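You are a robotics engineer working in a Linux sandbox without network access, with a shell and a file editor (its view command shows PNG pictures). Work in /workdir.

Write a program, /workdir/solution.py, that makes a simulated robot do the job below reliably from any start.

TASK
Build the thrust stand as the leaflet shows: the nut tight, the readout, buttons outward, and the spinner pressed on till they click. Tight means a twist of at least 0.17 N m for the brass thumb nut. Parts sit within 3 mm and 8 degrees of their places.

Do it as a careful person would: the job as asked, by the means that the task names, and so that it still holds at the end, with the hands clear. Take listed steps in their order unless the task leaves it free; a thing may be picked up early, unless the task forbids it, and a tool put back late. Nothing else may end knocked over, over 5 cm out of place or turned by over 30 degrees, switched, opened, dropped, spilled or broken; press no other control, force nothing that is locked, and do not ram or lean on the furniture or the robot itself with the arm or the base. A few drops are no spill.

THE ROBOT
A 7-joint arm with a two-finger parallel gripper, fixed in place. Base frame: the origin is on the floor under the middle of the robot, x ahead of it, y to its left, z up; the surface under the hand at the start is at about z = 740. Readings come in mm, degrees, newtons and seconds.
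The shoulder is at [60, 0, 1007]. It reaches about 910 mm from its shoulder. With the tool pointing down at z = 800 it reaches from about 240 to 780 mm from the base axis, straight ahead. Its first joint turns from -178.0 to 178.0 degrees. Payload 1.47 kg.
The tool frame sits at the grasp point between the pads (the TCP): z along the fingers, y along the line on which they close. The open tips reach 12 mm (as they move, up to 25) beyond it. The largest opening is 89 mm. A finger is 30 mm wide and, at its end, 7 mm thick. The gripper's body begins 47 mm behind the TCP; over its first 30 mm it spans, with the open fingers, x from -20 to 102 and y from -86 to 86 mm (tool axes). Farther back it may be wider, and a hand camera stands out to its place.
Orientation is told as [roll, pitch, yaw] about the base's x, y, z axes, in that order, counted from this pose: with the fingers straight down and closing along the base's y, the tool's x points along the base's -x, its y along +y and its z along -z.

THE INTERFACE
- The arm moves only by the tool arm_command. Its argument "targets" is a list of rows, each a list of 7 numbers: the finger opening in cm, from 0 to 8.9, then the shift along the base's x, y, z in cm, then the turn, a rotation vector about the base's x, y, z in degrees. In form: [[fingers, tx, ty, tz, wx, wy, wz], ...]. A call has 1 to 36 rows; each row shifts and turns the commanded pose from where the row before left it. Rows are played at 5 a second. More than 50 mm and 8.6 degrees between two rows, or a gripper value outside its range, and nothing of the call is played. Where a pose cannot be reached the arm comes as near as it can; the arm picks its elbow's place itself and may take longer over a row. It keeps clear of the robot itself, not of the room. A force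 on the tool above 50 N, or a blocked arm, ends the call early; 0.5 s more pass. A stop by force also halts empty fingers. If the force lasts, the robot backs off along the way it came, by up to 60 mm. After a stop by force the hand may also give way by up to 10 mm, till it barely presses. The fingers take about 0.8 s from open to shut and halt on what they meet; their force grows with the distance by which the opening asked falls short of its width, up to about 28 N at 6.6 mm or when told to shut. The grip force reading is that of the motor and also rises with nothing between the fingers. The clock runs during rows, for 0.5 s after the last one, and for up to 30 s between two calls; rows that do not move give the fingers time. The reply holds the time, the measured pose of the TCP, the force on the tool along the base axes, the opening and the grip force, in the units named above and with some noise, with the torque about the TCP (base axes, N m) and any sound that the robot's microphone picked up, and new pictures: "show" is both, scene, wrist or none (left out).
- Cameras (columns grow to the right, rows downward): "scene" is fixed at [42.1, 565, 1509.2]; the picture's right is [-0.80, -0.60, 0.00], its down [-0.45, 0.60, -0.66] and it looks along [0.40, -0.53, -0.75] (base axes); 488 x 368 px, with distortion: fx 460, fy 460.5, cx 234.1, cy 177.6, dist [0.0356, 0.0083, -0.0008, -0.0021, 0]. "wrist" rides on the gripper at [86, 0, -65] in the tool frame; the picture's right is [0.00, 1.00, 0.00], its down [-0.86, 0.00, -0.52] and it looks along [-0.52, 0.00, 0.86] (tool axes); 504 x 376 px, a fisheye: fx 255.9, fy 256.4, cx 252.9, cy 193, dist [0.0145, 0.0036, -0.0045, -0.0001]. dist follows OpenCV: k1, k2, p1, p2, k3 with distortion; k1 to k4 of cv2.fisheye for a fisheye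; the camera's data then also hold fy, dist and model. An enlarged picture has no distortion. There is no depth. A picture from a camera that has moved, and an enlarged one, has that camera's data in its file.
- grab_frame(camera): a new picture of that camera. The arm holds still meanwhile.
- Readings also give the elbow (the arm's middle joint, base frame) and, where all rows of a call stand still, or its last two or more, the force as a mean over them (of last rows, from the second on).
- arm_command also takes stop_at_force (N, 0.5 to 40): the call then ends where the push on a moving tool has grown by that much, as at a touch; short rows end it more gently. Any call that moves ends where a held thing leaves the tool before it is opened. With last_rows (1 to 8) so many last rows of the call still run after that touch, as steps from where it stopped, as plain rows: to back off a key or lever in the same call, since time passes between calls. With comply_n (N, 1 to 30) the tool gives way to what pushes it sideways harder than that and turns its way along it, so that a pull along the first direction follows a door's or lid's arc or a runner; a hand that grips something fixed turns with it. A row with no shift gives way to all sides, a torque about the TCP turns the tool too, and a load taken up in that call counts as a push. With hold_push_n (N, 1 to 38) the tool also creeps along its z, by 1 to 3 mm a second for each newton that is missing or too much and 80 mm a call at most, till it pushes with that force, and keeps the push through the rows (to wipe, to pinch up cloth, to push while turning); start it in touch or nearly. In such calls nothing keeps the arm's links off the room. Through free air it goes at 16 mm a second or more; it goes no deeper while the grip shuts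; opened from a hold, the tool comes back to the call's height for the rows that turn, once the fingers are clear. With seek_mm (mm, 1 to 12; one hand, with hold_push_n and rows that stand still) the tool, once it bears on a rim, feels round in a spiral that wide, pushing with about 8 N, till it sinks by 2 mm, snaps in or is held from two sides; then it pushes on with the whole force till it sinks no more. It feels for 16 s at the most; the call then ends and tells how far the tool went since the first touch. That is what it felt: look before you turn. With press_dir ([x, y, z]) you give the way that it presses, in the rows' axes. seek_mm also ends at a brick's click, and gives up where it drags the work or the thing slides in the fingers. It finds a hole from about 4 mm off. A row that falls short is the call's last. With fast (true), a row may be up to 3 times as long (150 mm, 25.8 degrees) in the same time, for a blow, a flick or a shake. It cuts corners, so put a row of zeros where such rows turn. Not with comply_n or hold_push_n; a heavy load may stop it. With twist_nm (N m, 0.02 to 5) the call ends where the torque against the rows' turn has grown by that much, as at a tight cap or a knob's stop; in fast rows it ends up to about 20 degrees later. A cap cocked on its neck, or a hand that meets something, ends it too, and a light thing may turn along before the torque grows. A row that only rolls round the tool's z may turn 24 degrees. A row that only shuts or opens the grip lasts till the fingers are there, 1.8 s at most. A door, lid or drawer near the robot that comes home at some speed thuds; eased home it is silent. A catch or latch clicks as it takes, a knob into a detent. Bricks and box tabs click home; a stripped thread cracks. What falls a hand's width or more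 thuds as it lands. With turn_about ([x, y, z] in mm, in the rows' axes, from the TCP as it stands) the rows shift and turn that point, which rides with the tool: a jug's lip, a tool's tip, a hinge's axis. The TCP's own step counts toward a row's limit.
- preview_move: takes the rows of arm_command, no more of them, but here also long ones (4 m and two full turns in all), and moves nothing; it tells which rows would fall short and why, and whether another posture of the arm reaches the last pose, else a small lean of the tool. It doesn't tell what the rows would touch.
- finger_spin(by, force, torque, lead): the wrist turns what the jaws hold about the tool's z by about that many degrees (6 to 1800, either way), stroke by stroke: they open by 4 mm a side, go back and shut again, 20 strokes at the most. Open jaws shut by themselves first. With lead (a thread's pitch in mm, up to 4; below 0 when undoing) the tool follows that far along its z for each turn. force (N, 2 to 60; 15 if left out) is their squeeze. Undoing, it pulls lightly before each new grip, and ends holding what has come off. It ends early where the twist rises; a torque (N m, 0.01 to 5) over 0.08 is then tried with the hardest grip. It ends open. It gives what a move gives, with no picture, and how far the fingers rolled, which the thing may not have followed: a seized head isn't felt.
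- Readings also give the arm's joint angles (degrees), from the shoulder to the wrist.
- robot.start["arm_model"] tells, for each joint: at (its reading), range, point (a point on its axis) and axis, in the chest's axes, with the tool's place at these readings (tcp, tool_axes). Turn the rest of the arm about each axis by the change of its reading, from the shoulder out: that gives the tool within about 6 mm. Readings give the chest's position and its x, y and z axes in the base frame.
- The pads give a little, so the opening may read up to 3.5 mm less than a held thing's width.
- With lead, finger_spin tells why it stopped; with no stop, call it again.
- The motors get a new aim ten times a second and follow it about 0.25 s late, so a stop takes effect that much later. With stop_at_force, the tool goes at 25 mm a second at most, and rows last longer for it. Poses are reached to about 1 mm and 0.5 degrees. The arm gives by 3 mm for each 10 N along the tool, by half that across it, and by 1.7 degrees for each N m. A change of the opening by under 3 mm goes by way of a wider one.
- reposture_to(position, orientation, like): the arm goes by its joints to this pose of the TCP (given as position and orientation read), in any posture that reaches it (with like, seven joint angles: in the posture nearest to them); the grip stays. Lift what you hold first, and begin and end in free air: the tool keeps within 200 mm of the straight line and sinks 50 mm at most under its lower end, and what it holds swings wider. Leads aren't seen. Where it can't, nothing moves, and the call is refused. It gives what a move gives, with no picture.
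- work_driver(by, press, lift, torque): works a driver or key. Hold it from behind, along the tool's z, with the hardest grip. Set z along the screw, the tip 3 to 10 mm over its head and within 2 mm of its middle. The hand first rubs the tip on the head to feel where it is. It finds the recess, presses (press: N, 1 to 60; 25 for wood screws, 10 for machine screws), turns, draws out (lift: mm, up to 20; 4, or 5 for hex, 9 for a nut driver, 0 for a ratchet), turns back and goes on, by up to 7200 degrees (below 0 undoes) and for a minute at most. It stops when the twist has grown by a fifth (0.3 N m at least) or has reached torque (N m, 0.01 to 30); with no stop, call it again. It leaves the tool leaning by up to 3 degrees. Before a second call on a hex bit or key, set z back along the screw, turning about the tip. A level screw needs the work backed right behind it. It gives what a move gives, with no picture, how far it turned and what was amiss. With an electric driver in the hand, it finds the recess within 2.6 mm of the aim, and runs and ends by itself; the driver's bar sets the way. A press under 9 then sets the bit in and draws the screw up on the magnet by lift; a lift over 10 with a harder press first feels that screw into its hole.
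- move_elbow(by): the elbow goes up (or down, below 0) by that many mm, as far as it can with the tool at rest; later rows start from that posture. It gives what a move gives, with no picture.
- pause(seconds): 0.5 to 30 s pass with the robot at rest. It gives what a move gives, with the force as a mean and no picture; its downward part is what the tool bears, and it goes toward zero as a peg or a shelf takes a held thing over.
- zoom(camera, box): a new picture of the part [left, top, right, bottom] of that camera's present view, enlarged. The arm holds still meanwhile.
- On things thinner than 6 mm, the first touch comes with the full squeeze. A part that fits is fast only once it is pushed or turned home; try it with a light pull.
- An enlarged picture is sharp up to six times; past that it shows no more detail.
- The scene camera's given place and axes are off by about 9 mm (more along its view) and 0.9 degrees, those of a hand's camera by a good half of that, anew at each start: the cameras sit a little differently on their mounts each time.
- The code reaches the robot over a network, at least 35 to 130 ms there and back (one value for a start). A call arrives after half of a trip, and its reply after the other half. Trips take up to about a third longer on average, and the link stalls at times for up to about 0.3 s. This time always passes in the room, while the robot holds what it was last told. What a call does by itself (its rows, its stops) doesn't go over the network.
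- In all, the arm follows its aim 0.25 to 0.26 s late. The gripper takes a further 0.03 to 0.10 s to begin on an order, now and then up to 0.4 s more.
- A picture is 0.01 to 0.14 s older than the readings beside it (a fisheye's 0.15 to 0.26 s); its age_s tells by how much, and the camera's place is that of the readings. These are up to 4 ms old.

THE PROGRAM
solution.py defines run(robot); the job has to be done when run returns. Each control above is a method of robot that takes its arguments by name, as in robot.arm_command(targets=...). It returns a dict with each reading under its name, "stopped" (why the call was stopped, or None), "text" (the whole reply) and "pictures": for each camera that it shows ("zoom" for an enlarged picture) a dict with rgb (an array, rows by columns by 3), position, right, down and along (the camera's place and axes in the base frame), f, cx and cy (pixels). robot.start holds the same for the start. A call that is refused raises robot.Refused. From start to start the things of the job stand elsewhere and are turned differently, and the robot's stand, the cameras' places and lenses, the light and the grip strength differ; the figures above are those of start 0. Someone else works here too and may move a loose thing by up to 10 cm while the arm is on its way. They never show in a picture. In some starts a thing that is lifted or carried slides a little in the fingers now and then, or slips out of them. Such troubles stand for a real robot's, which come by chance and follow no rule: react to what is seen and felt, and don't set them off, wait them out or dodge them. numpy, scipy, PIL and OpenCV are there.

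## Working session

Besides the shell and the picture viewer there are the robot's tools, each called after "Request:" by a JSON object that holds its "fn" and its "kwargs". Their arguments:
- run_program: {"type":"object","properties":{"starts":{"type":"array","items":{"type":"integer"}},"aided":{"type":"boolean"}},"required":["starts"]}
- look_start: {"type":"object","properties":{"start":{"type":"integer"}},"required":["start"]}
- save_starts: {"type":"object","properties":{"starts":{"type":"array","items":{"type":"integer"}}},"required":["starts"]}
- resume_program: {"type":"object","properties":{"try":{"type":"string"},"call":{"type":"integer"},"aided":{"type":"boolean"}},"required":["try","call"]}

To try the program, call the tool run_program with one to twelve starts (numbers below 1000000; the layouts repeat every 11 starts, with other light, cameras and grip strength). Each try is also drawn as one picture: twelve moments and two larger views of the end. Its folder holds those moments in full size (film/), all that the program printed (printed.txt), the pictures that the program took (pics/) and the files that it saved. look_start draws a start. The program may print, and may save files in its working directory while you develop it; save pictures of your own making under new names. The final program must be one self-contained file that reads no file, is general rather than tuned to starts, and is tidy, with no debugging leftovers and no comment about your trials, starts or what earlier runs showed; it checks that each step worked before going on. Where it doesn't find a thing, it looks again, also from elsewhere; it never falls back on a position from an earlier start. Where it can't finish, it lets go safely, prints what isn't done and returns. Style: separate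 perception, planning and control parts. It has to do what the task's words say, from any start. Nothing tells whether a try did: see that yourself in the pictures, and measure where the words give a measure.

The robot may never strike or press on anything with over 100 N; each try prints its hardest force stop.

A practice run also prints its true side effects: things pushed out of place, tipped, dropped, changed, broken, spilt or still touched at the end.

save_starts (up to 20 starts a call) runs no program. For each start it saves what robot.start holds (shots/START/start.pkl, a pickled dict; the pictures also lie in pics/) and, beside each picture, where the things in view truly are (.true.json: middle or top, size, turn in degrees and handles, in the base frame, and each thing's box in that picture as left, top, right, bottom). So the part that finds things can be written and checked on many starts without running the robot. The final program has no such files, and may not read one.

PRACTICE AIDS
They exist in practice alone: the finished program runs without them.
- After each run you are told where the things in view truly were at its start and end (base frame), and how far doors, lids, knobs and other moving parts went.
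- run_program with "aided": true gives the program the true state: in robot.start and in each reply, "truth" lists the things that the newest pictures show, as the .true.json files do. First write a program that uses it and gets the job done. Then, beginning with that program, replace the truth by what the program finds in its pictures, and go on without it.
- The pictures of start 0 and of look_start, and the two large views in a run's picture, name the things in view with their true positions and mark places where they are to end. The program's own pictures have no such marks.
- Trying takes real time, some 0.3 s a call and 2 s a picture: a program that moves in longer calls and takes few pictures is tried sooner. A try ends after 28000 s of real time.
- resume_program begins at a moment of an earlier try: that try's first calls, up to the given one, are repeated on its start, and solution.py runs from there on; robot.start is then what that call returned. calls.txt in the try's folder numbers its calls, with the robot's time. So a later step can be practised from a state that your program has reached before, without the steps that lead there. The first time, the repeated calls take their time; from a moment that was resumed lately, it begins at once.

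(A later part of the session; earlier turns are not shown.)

Request:
{"fn": "run_program", "kwargs": {"starts": [52001,52002,52003,52004,52005,52006,52007,52008,52009,52010,52011], "aided": false}}

```text
start 52001: the program ran to its end; ended at 634 s after 307 calls; force stops 0; side effects: none; picture: runs/038_start52001/film.png
truly, at the start (base frame, mm): thrust stand base middle [483.0, 261.0, 778.0], turned -91.0 degrees; load cell middle [580.0, 489.0, 763.0], turned -70.0 degrees; motor post middle [467.0, 444.0, 783.0], turned 2.0 degrees; test motor middle [387.0, 421.0, 776.0], turned 35.0 degrees; green test propeller middle [568.0, 79.0, 757.0], turned -76.0 degrees; brass thumb nut middle [650.0, 401.0, 755.0], turned -27.0 degrees; spinner cap middle [474.0, 371.0, 760.0], turned 4.0 degrees; readout module middle [448.0, 537.0, 756.0], turned 58.0 degrees; grey work board middle [513.0, 260.0, 749.0], turned -91.0 degrees
truly, at the end (base frame, mm): thrust stand base middle [483.0, 261.0, 778.0], turned -91.0 degrees; load cell middle [505.0, 269.0, 791.0], turned -91.0 degrees; motor post middle [505.0, 237.0, 831.0], turned -2.0 degrees; test motor middle [505.0, 237.0, 884.0], turned -2.0 degrees; green test propeller middle [505.0, 237.0, 899.0], turned -92.0 degrees; brass thumb nut middle [506.0, 300.0, 803.0], turned -60.0 degrees; spinner cap middle [505.0, 237.0, 917.0], turned -62.0 degrees; readout module middle [449.0, 282.0, 776.0], turned -92.0 degrees; grey work board middle [513.0, 260.0, 749.0], turned -91.0 degrees; thrust stand leaflet middle [812.0, 337.0, 873.0], turned -88.0 degrees
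The thrust stand is built.

start 52002: the program ran to its end; ended at 683 s after 365 calls; force stops 0; side effects: none; picture: runs/038_start52002/film.png
truly, at the start (base frame, mm): thrust stand base middle [488.0, 134.0, 778.0], turned -91.0 degrees; load cell middle [433.0, 329.0, 763.0], turned 59.0 degrees; motor post middle [505.0, 247.0, 783.0], turned -140.0 degrees; test motor middle [593.0, -163.0, 768.0], turned -92.0 degrees; green test propeller middle [574.0, -48.0, 757.0], turned -76.0 degrees; brass thumb nut middle [560.0, 324.0, 755.0], turned -110.0 degrees; spinner cap middle [400.0, 229.0, 760.0], turned -36.0 degrees; readout module middle [569.0, 252.0, 758.0], turned 176.0 degrees; grey work board middle [518.0, 133.0, 749.0], turned -91.0 degrees
truly, at the end (base frame, mm): thrust stand base middle [488.0, 134.0, 778.0], turned -91.0 degrees; load cell middle [510.0, 141.0, 791.0], turned -92.0 degrees; motor post middle [509.0, 109.0, 831.0], turned -92.0 degrees; test motor middle [510.0, 109.0, 884.0], turned -2.0 degrees; green test propeller middle [510.0, 109.0, 899.0], turned -90.0 degrees; brass thumb nut middle [511.0, 173.0, 803.0], turned 130.0 degrees; spinner cap middle [510.0, 109.0, 917.0], turned 23.0 degrees; readout module middle [454.0, 155.0, 776.0], turned -91.0 degrees; grey work board middle [518.0, 133.0, 749.0], turned -91.0 degrees; thrust stand leaflet middle [832.0, 98.0, 873.0], turned -97.0 degrees
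readout: what was taken for the base does not look like it
The thrust stand is built.

start 52003: the program ran to its end; ended at 929 s after 491 calls; force stops 0; side effects: none; picture: runs/038_start52003/film.png
truly, at the start (base frame, mm): thrust stand base middle [642.0, 218.0, 778.0], turned -87.0 degrees; load cell middle [530.0, 383.0, 763.0], turned -156.0 degrees; motor post middle [676.0, 342.0, 783.0], turned 55.0 degrees; test motor middle [610.0, 20.0, 776.0], turned -117.0 degrees; green test propeller middle [740.0, 42.0, 757.0], turned -72.0 degrees; brass thumb nut middle [757.0, 441.0, 755.0], turned 71.0 degrees; spinner cap middle [541.0, 311.0, 760.0], turned -90.0 degrees; readout module middle [809.0, 372.0, 757.0], turned -70.0 degrees
truly, at the end (base frame, mm): thrust stand base middle [642.0, 218.0, 778.0], turned -87.0 degrees; load cell middle [663.0, 227.0, 791.0], turned -87.0 degrees; motor post middle [665.0, 195.0, 831.0], turned -177.0 degrees; test motor middle [665.0, 195.0, 884.0], turned 4.0 degrees; green test propeller middle [665.0, 196.0, 899.0], turned -88.0 degrees; brass thumb nut middle [662.0, 259.0, 803.0], turned -17.0 degrees; spinner cap middle [665.0, 195.0, 917.0], turned -84.0 degrees; readout module middle [607.0, 236.0, 776.0], turned -87.0 degrees; grey work board middle [672.0, 219.0, 749.0], turned -87.0 degrees; thrust stand leaflet middle [987.0, 328.0, 873.0], turned -83.0 degrees
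readout: stopped in row 9: the held thing left the tool; the commanded pose is now the measured one
load cell: stopped in row 9: the held thing left the tool; the commanded pose is now the measured one
load cell: stopped in row 9: the held thing left the tool; the commanded pose is now the measured one
thumb nut: stopped in row 10: the held thing left the tool; the commanded pose is now the measured one
The thrust stand is built.

start 52004: the program ran to its end; ended at 1309 s after 678 calls; force stops 0; side effects: none; picture: runs/038_start52004/film.png
truly, at the start (base frame, mm): thrust stand base middle [590.0, 185.0, 778.0], turned -90.0 degrees; load cell middle [788.0, 352.0, 751.0], turned 91.0 degrees; motor post middle [460.0, 398.0, 775.0], turned 154.0 degrees; test motor middle [623.0, -14.0, 776.0], turned 167.0 degrees; green test propeller middle [680.0, 5.0, 757.0], turned -75.0 degrees; brass thumb nut middle [483.0, 323.0, 755.0], turned 82.0 degrees; spinner cap middle [783.0, 41.0, 752.0], turned -153.0 degrees; readout module middle [491.0, 464.0, 755.0], turned 157.0 degrees; folded orange t-shirt middle [603.0, -265.0, 771.0], turned -89.0 degrees; grey work board middle [620.0, 185.0, 749.0], turned -90.0 degrees; folded orange t-shirt middle [612.0, -272.0, 750.0], turned -91.0 degrees
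truly, at the end (base frame, mm): thrust stand base middle [590.0, 185.0, 778.0], turned -90.0 degrees; load cell middle [612.0, 193.0, 791.0], turned -89.0 degrees; motor post middle [612.0, 161.0, 831.0], turned -179.0 degrees; test motor middle [612.0, 161.0, 884.0], turned -178.0 degrees; green test propeller middle [612.0, 161.0, 899.0], turned -90.0 degrees; brass thumb nut middle [612.0, 225.0, 803.0], turned 176.0 degrees; spinner cap middle [612.0, 161.0, 917.0], turned 26.0 degrees; readout module middle [556.0, 205.0, 776.0], turned -89.0 degrees; grey work board middle [620.0, 185.0, 749.0], turned -90.0 degrees; thrust stand leaflet middle [926.0, 170.0, 873.0], turned -88.0 degrees
readout: stopped in row 8: the held thing left the tool; the commanded pose is now the measured one
load cell: stopped in row 9: the held thing left the tool; the commanded pose is now the measured one
spinner: stopped in row 9: the held thing left the tool; the commanded pose is now the measured one
The thrust stand is built.

start 52005: the program ran to its end; ended at 659 s after 335 calls; force stops 0; side effects: none; picture: runs/038_start52005/film.png
truly, at the start (base frame, mm): thrust stand base middle [440.0, 135.0, 778.0], turned -90.0 degrees; load cell middle [349.0, 332.0, 763.0], turned 77.0 degrees; motor post middle [634.0, 205.0, 775.0], turned -171.0 degrees; test motor middle [332.0, 204.0, 776.0], turned -54.0 degrees; green test propeller middle [530.0, -45.0, 757.0], turned -75.0 degrees; brass thumb nut middle [565.0, 367.0, 755.0], turned -17.0 degrees; spinner cap middle [446.0, -18.0, 760.0], turned 103.0 degrees; readout module middle [372.0, 429.0, 750.0], turned -137.0 degrees; folded orange t-shirt middle [453.0, -315.0, 771.0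], turned -89.0 degrees
truly, at the end (base frame, mm): thrust stand base middle [440.0, 135.0, 778.0], turned -90.0 degrees; load cell middle [462.0, 143.0, 791.0], turned -90.0 degrees; motor post middle [462.0, 111.0, 831.0], turned -180.0 degrees; test motor middle [462.0, 110.0, 884.0], turned -180.0 degrees; green test propeller middle [462.0, 110.0, 899.0], turned -90.0 degrees; brass thumb nut middle [462.0, 175.0, 803.0], turned 13.0 degrees; spinner cap middle [462.0, 110.0, 917.0], turned -138.0 degrees; readout module middle [406.0, 155.0, 776.0], turned -90.0 degrees; grey work board middle [470.0, 135.0, 749.0], turned -90.0 degrees; thrust stand leaflet middle [792.0, 83.0, 873.0], turned -82.0 degrees
load cell: it is no longer where it was
The thrust stand is built.

start 52006: the program ran to its end; ended at 732 s after 390 calls; force stops 0; side effects: none; picture: runs/038_start52006/film.png
truly, at the start (base frame, mm): thrust stand base middle [545.0, 90.0, 778.0], turned -87.0 degrees; load cell middle [583.0, 386.0, 755.0], turned -169.0 degrees; motor post middle [514.0, 337.0, 783.0], turned 53.0 degrees; test motor middle [551.0, -74.0, 776.0], turned 21.0 degrees; green test propeller middle [643.0, -86.0, 757.0], turned -72.0 degrees; brass thumb nut middle [441.0, 196.0, 755.0], turned -52.0 degrees; spinner cap middle [438.0, 137.0, 760.0], turned 159.0 degrees; readout module middle [461.0, 306.0, 758.0], turned 87.0 degrees; grey work board middle [575.0, 91.0, 749.0], turned -87.0 degrees
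truly, at the end (base frame, mm): thrust stand base middle [545.0, 90.0, 778.0], turned -87.0 degrees; load cell middle [566.0, 99.0, 791.0], turned -88.0 degrees; motor post middle [568.0, 66.0, 831.0], turned -88.0 degrees; test motor middle [568.0, 66.0, 884.0], turned -178.0 degrees; green test propeller middle [568.0, 66.0, 899.0], turned -87.0 degrees; brass thumb nut middle [565.0, 131.0, 803.0], turned -3.0 degrees; spinner cap middle [568.0, 66.0, 918.0], turned -76.0 degrees; readout module middle [510.0, 108.0, 777.0], turned -87.0 degrees; grey work board middle [575.0, 91.0, 749.0], turned -87.0 degrees; thrust stand leaflet middle [852.0, 76.0, 873.0], turned -89.0 degrees
thumb nut: it is no longer where it was
motor: it has slipped in the fingers
The thrust stand is built.

start 52007: the program ran to its end; ended at 878 s after 471 calls; force stops 0; side effects: none; picture: runs/038_start52007/film.png
truly, at the start (base frame, mm): thrust stand base middle [440.0, 85.0, 778.0], turned -90.0 degrees; load cell middle [534.0, 346.0, 764.0], turned 87.0 degrees; motor post middle [325.0, 361.0, 775.0], turned 27.0 degrees; test motor middle [342.0, 210.0, 776.0], turned 18.0 degrees; green test propeller middle [530.0, -95.0, 757.0], turned -75.0 degrees; brass thumb nut middle [299.0, 301.0, 747.0], turned -97.0 degrees; spinner cap middle [306.0, -26.0, 752.0], turned -141.0 degrees; readout module middle [608.0, 241.0, 758.0], turned 5.0 degrees; grey work board middle [470.0, 85.0, 749.0], turned -90.0 degrees
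truly, at the end (base frame, mm): thrust stand base middle [440.0, 85.0, 778.0], turned -90.0 degrees; load cell middle [462.0, 93.0, 791.0], turned -90.0 degrees; motor post middle [462.0, 61.0, 831.0], turned -90.0 degrees; test motor middle [462.0, 60.0, 884.0], turned 90.0 degrees; green test propeller middle [462.0, 60.0, 899.0], turned -90.0 degrees; brass thumb nut middle [462.0, 125.0, 803.0], turned 76.0 degrees; spinner cap middle [462.0, 60.0, 917.0], turned -143.0 degrees; readout module middle [406.0, 105.0, 776.0], turned -90.0 degrees; grey work board middle [470.0, 85.0, 749.0], turned -90.0 degrees; thrust stand leaflet middle [749.0, -15.0, 873.0], turned -89.0 degrees
thumb nut: stopped in row 9: the held thing left the tool; the commanded pose is now the measured one
thumb nut: stopped in row 20: the held thing left the tool; the commanded pose is now the measured one
The thrust stand is built.

start 52008: the program ran to its end; ended at 640 s after 322 calls; force stops 0; side effects: none; picture: runs/038_start52008/film.png
truly, at the start (base frame, mm): thrust stand base middle [450.0, 139.0, 778.0], turned -89.0 degrees; load cell middle [329.0, 239.0, 761.0], turned -110.0 degrees; motor post middle [348.0, 49.0, 783.0], turned 127.0 degrees; test motor middle [356.0, 126.0, 776.0], turned -88.0 degrees; green test propeller middle [542.0, -40.0, 757.0], turned -74.0 degrees; brass thumb nut middle [347.0, 376.0, 755.0], turned -140.0 degrees; spinner cap middle [480.0, -99.0, 760.0], turned 123.0 degrees; readout module middle [568.0, 170.0, 758.0], turned -97.0 degrees; grey work board middle [480.0, 139.0, 749.0], turned -89.0 degrees; thrust stand leaflet middle [763.0, 102.0, 873.0], turned -93.0 degrees
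truly, at the end (base frame, mm): thrust stand base middle [450.0, 139.0, 778.0], turned -89.0 degrees; load cell middle [472.0, 148.0, 791.0], turned -89.0 degrees; motor post middle [472.0, 116.0, 831.0], turned 1.0 degrees; test motor middle [473.0, 116.0, 884.0], turned 91.0 degrees; green test propeller middle [473.0, 116.0, 899.0], turned -88.0 degrees; brass thumb nut middle [472.0, 179.0, 803.0], turned 176.0 degrees; spinner cap middle [473.0, 116.0, 917.0], turned 6.0 degrees; readout module middle [416.0, 159.0, 776.0], turned -89.0 degrees; grey work board middle [480.0, 139.0, 749.0], turned -89.0 degrees; thrust stand leaflet middle [763.0, 102.0, 873.0], turned -93.0 degrees
The thrust stand is built.

start 52009: the program ran to its end; ended at 777 s after 405 calls; force stops 0; side effects: none; picture: runs/038_start52009/film.png
truly, at the start (base frame, mm): thrust stand base middle [530.0, 181.0, 778.0], turned -92.0 degrees; load cell middle [412.0, 133.0, 763.0], turned -135.0 degrees; motor post middle [640.0, 424.0, 783.0], turned 135.0 degrees; test motor middle [688.0, -63.0, 776.0], turned 119.0 degrees; green test propeller middle [612.0, -2.0, 757.0], turned -77.0 degrees; brass thumb nut middle [722.0, 300.0, 747.0], turned 30.0 degrees; spinner cap middle [564.0, -115.0, 752.0], turned -14.0 degrees; readout module middle [433.0, 430.0, 758.0], turned -77.0 degrees; grey work board middle [560.0, 180.0, 749.0], turned -92.0 degrees
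truly, at the end (base frame, mm): thrust stand base middle [530.0, 181.0, 778.0], turned -92.0 degrees; load cell middle [552.0, 189.0, 791.0], turned -92.0 degrees; motor post middle [551.0, 157.0, 831.0], turned 178.0 degrees; test motor middle [551.0, 157.0, 884.0], turned 89.0 degrees; green test propeller middle [551.0, 157.0, 899.0], turned -92.0 degrees; brass thumb nut middle [553.0, 220.0, 803.0], turned -155.0 degrees; spinner cap middle [551.0, 157.0, 917.0], turned 72.0 degrees; readout module middle [497.0, 203.0, 776.0], turned -92.0 degrees; grey work board middle [560.0, 180.0, 749.0], turned -92.0 degrees; thrust stand leaflet middle [880.0, 131.0, 873.0], turned -98.0 degrees
spinner: it is no longer where it was
The thrust stand is built.

start 52010: the program ran to its end; ended at 843 s after 431 calls; force stops 0; side effects: none; picture: runs/038_start52010/film.png
truly, at the start (base frame, mm): thrust stand base middle [556.0, 230.0, 778.0], turned -87.0 degrees; load cell middle [567.0, 465.0, 763.0], turned 85.0 degrees; motor post middle [399.0, 169.0, 751.0], turned -163.0 degrees; test motor middle [493.0, 6.0, 776.0], turned -159.0 degrees; green test propeller middle [656.0, 56.0, 757.0], turned -72.0 degrees; brass thumb nut middle [558.0, 375.0, 755.0], turned -153.0 degrees; spinner cap middle [622.0, -72.0, 752.0], turned 172.0 degrees; readout module middle [493.0, 438.0, 758.0], turned -27.0 degrees; grey work board middle [586.0, 232.0, 749.0], turned -87.0 degrees
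truly, at the end (base frame, mm): thrust stand base middle [556.0, 230.0, 778.0], turned -87.0 degrees; load cell middle [577.0, 240.0, 791.0], turned -87.0 degrees; motor post middle [579.0, 208.0, 831.0], turned -177.0 degrees; test motor middle [579.0, 208.0, 884.0], turned -177.0 degrees; green test propeller middle [579.0, 208.0, 899.0], turned -88.0 degrees; brass thumb nut middle [575.0, 271.0, 803.0], turned 149.0 degrees; spinner cap middle [579.0, 208.0, 917.0], turned -96.0 degrees; readout module middle [520.0, 248.0, 776.0], turned -87.0 degrees; grey work board middle [586.0, 232.0, 749.0], turned -87.0 degrees; thrust stand leaflet middle [892.0, 254.0, 873.0], turned -93.0 degrees
thumb nut: the fingers did not close on it
The thrust stand is built.

start 52011: the program ran to its end; ended at 792 s after 412 calls; force stops 0; side effects: none; picture: runs/038_start52011/film.png
truly, at the start (base frame, mm): thrust stand base middle [554.0, 227.0, 778.0], turned -89.0 degrees; load cell middle [538.0, 396.0, 763.0], turned -87.0 degrees; motor post middle [699.0, 342.0, 783.0], turned 153.0 degrees; test motor middle [712.0, 23.0, 776.0], turned 132.0 degrees; green test propeller middle [647.0, 48.0, 757.0], turned -74.0 degrees; brass thumb nut middle [468.0, 532.0, 747.0], turned -87.0 degrees; spinner cap middle [699.0, 78.0, 760.0], turned 177.0 degrees; readout module middle [437.0, 324.0, 757.0], turned 0.0 degrees; folded orange t-shirt middle [553.0, -215.0, 771.0], turned -89.0 degrees; folded orange t-shirt middle [562.0, -222.0, 750.0], turned -91.0 degrees; grey work board middle [584.0, 227.0, 749.0], turned -89.0 degrees
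truly, at the end (base frame, mm): thrust stand base middle [554.0, 227.0, 778.0], turned -89.0 degrees; load cell middle [576.0, 235.0, 791.0], turned -89.0 degrees; motor post middle [576.0, 203.0, 831.0], turned -89.0 degrees; test motor middle [576.0, 203.0, 884.0], turned -180.0 degrees; green test propeller middle [577.0, 203.0, 899.0], turned -90.0 degrees; brass thumb nut middle [576.0, 267.0, 803.0], turned 24.0 degrees; spinner cap middle [576.0, 203.0, 917.0], turned 176.0 degrees; readout module middle [520.0, 246.0, 776.0], turned -89.0 degrees; grey work board middle [584.0, 227.0, 749.0], turned -89.0 degrees; thrust stand leaflet middle [888.0, 241.0, 873.0], turned -83.0 degrees
thumb nut: the fingers did not close on it
motor: it has slipped in the fingers
The thrust stand is built.
```

```bash
cd /workdir; cmp solution.py runs/038_start52001/solution.py && echo same; python3 - <<'E'
import glob,cv2,os,numpy as np
ims=[]
for d in sorted(glob.glob('runs/038_*')):
    p=sorted(glob.glob(d+'/pics/*.png'),key=lambda s:int(os.path.basename(s).split('_')[0]))[-1]
    im=cv2.resize(cv2.imread(p),(340,340)); cv2.putText(im,d.split('start')[1],(4,18),0,0.6,(0,255,255),2); ims.append(im)
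ims+= [np.zeros_like(ims[0])]
cv2.imwrite('dev/ends2.png',np.vstack([np.hstack(ims[i:i+4]) for i in range(0,12,4)]))
E
```

```text
same
```

View /workdir/dev/ends2.png

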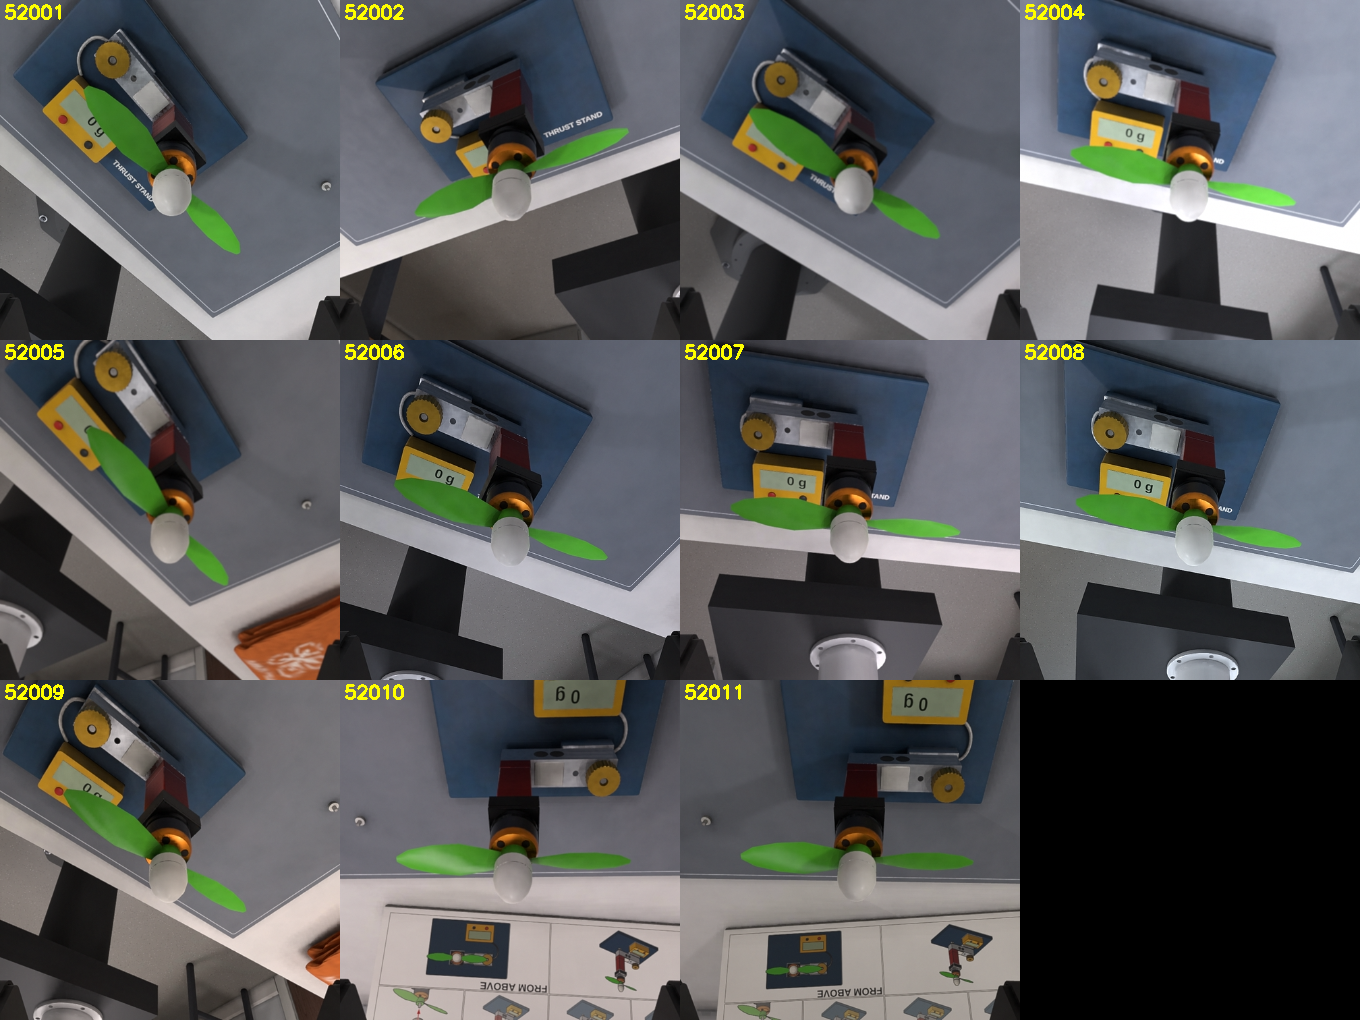

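View /workdir/runs/038_start52004/film.png

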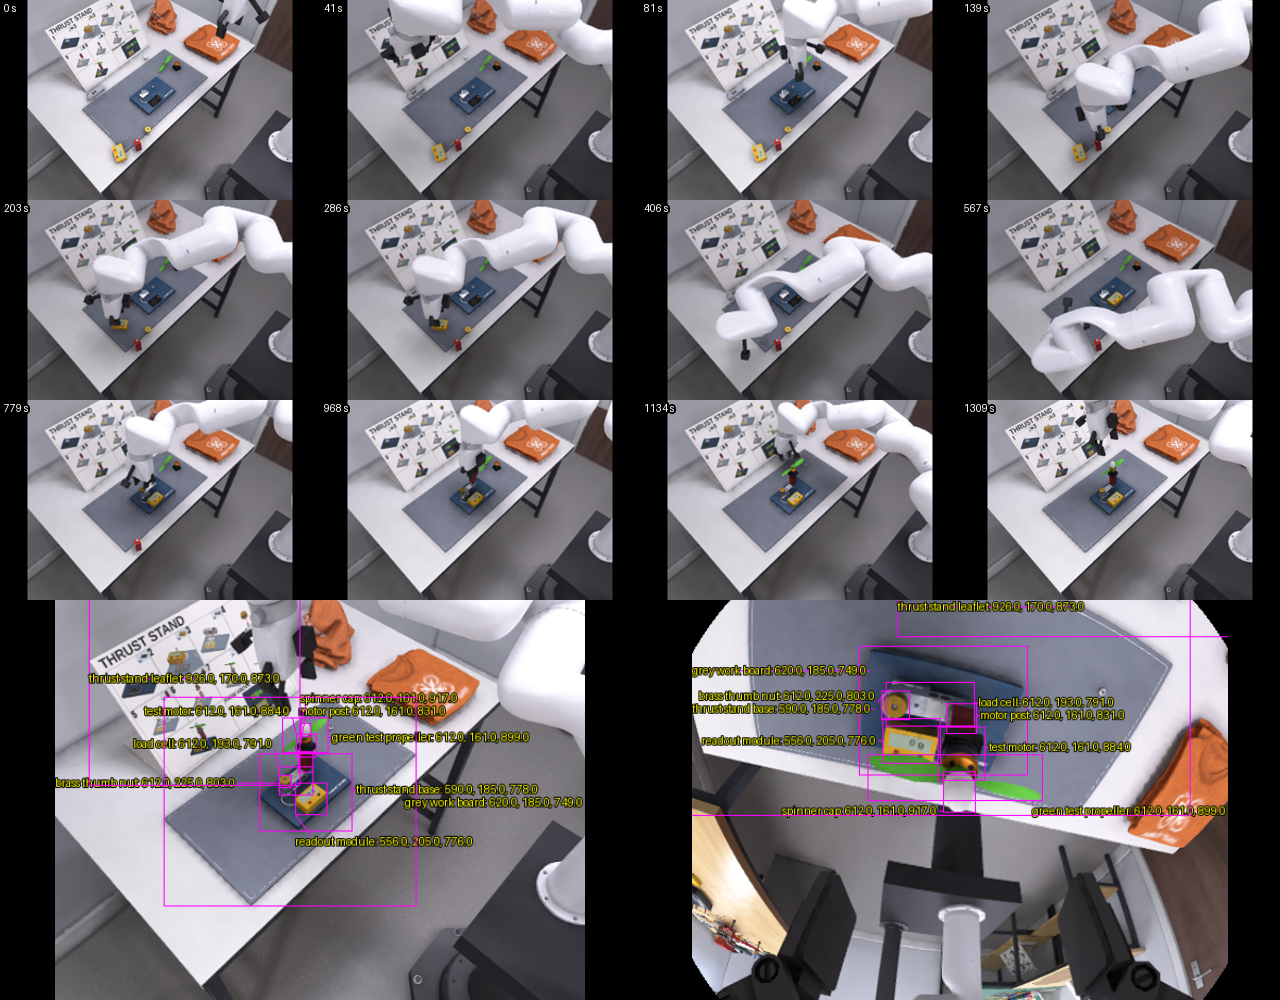

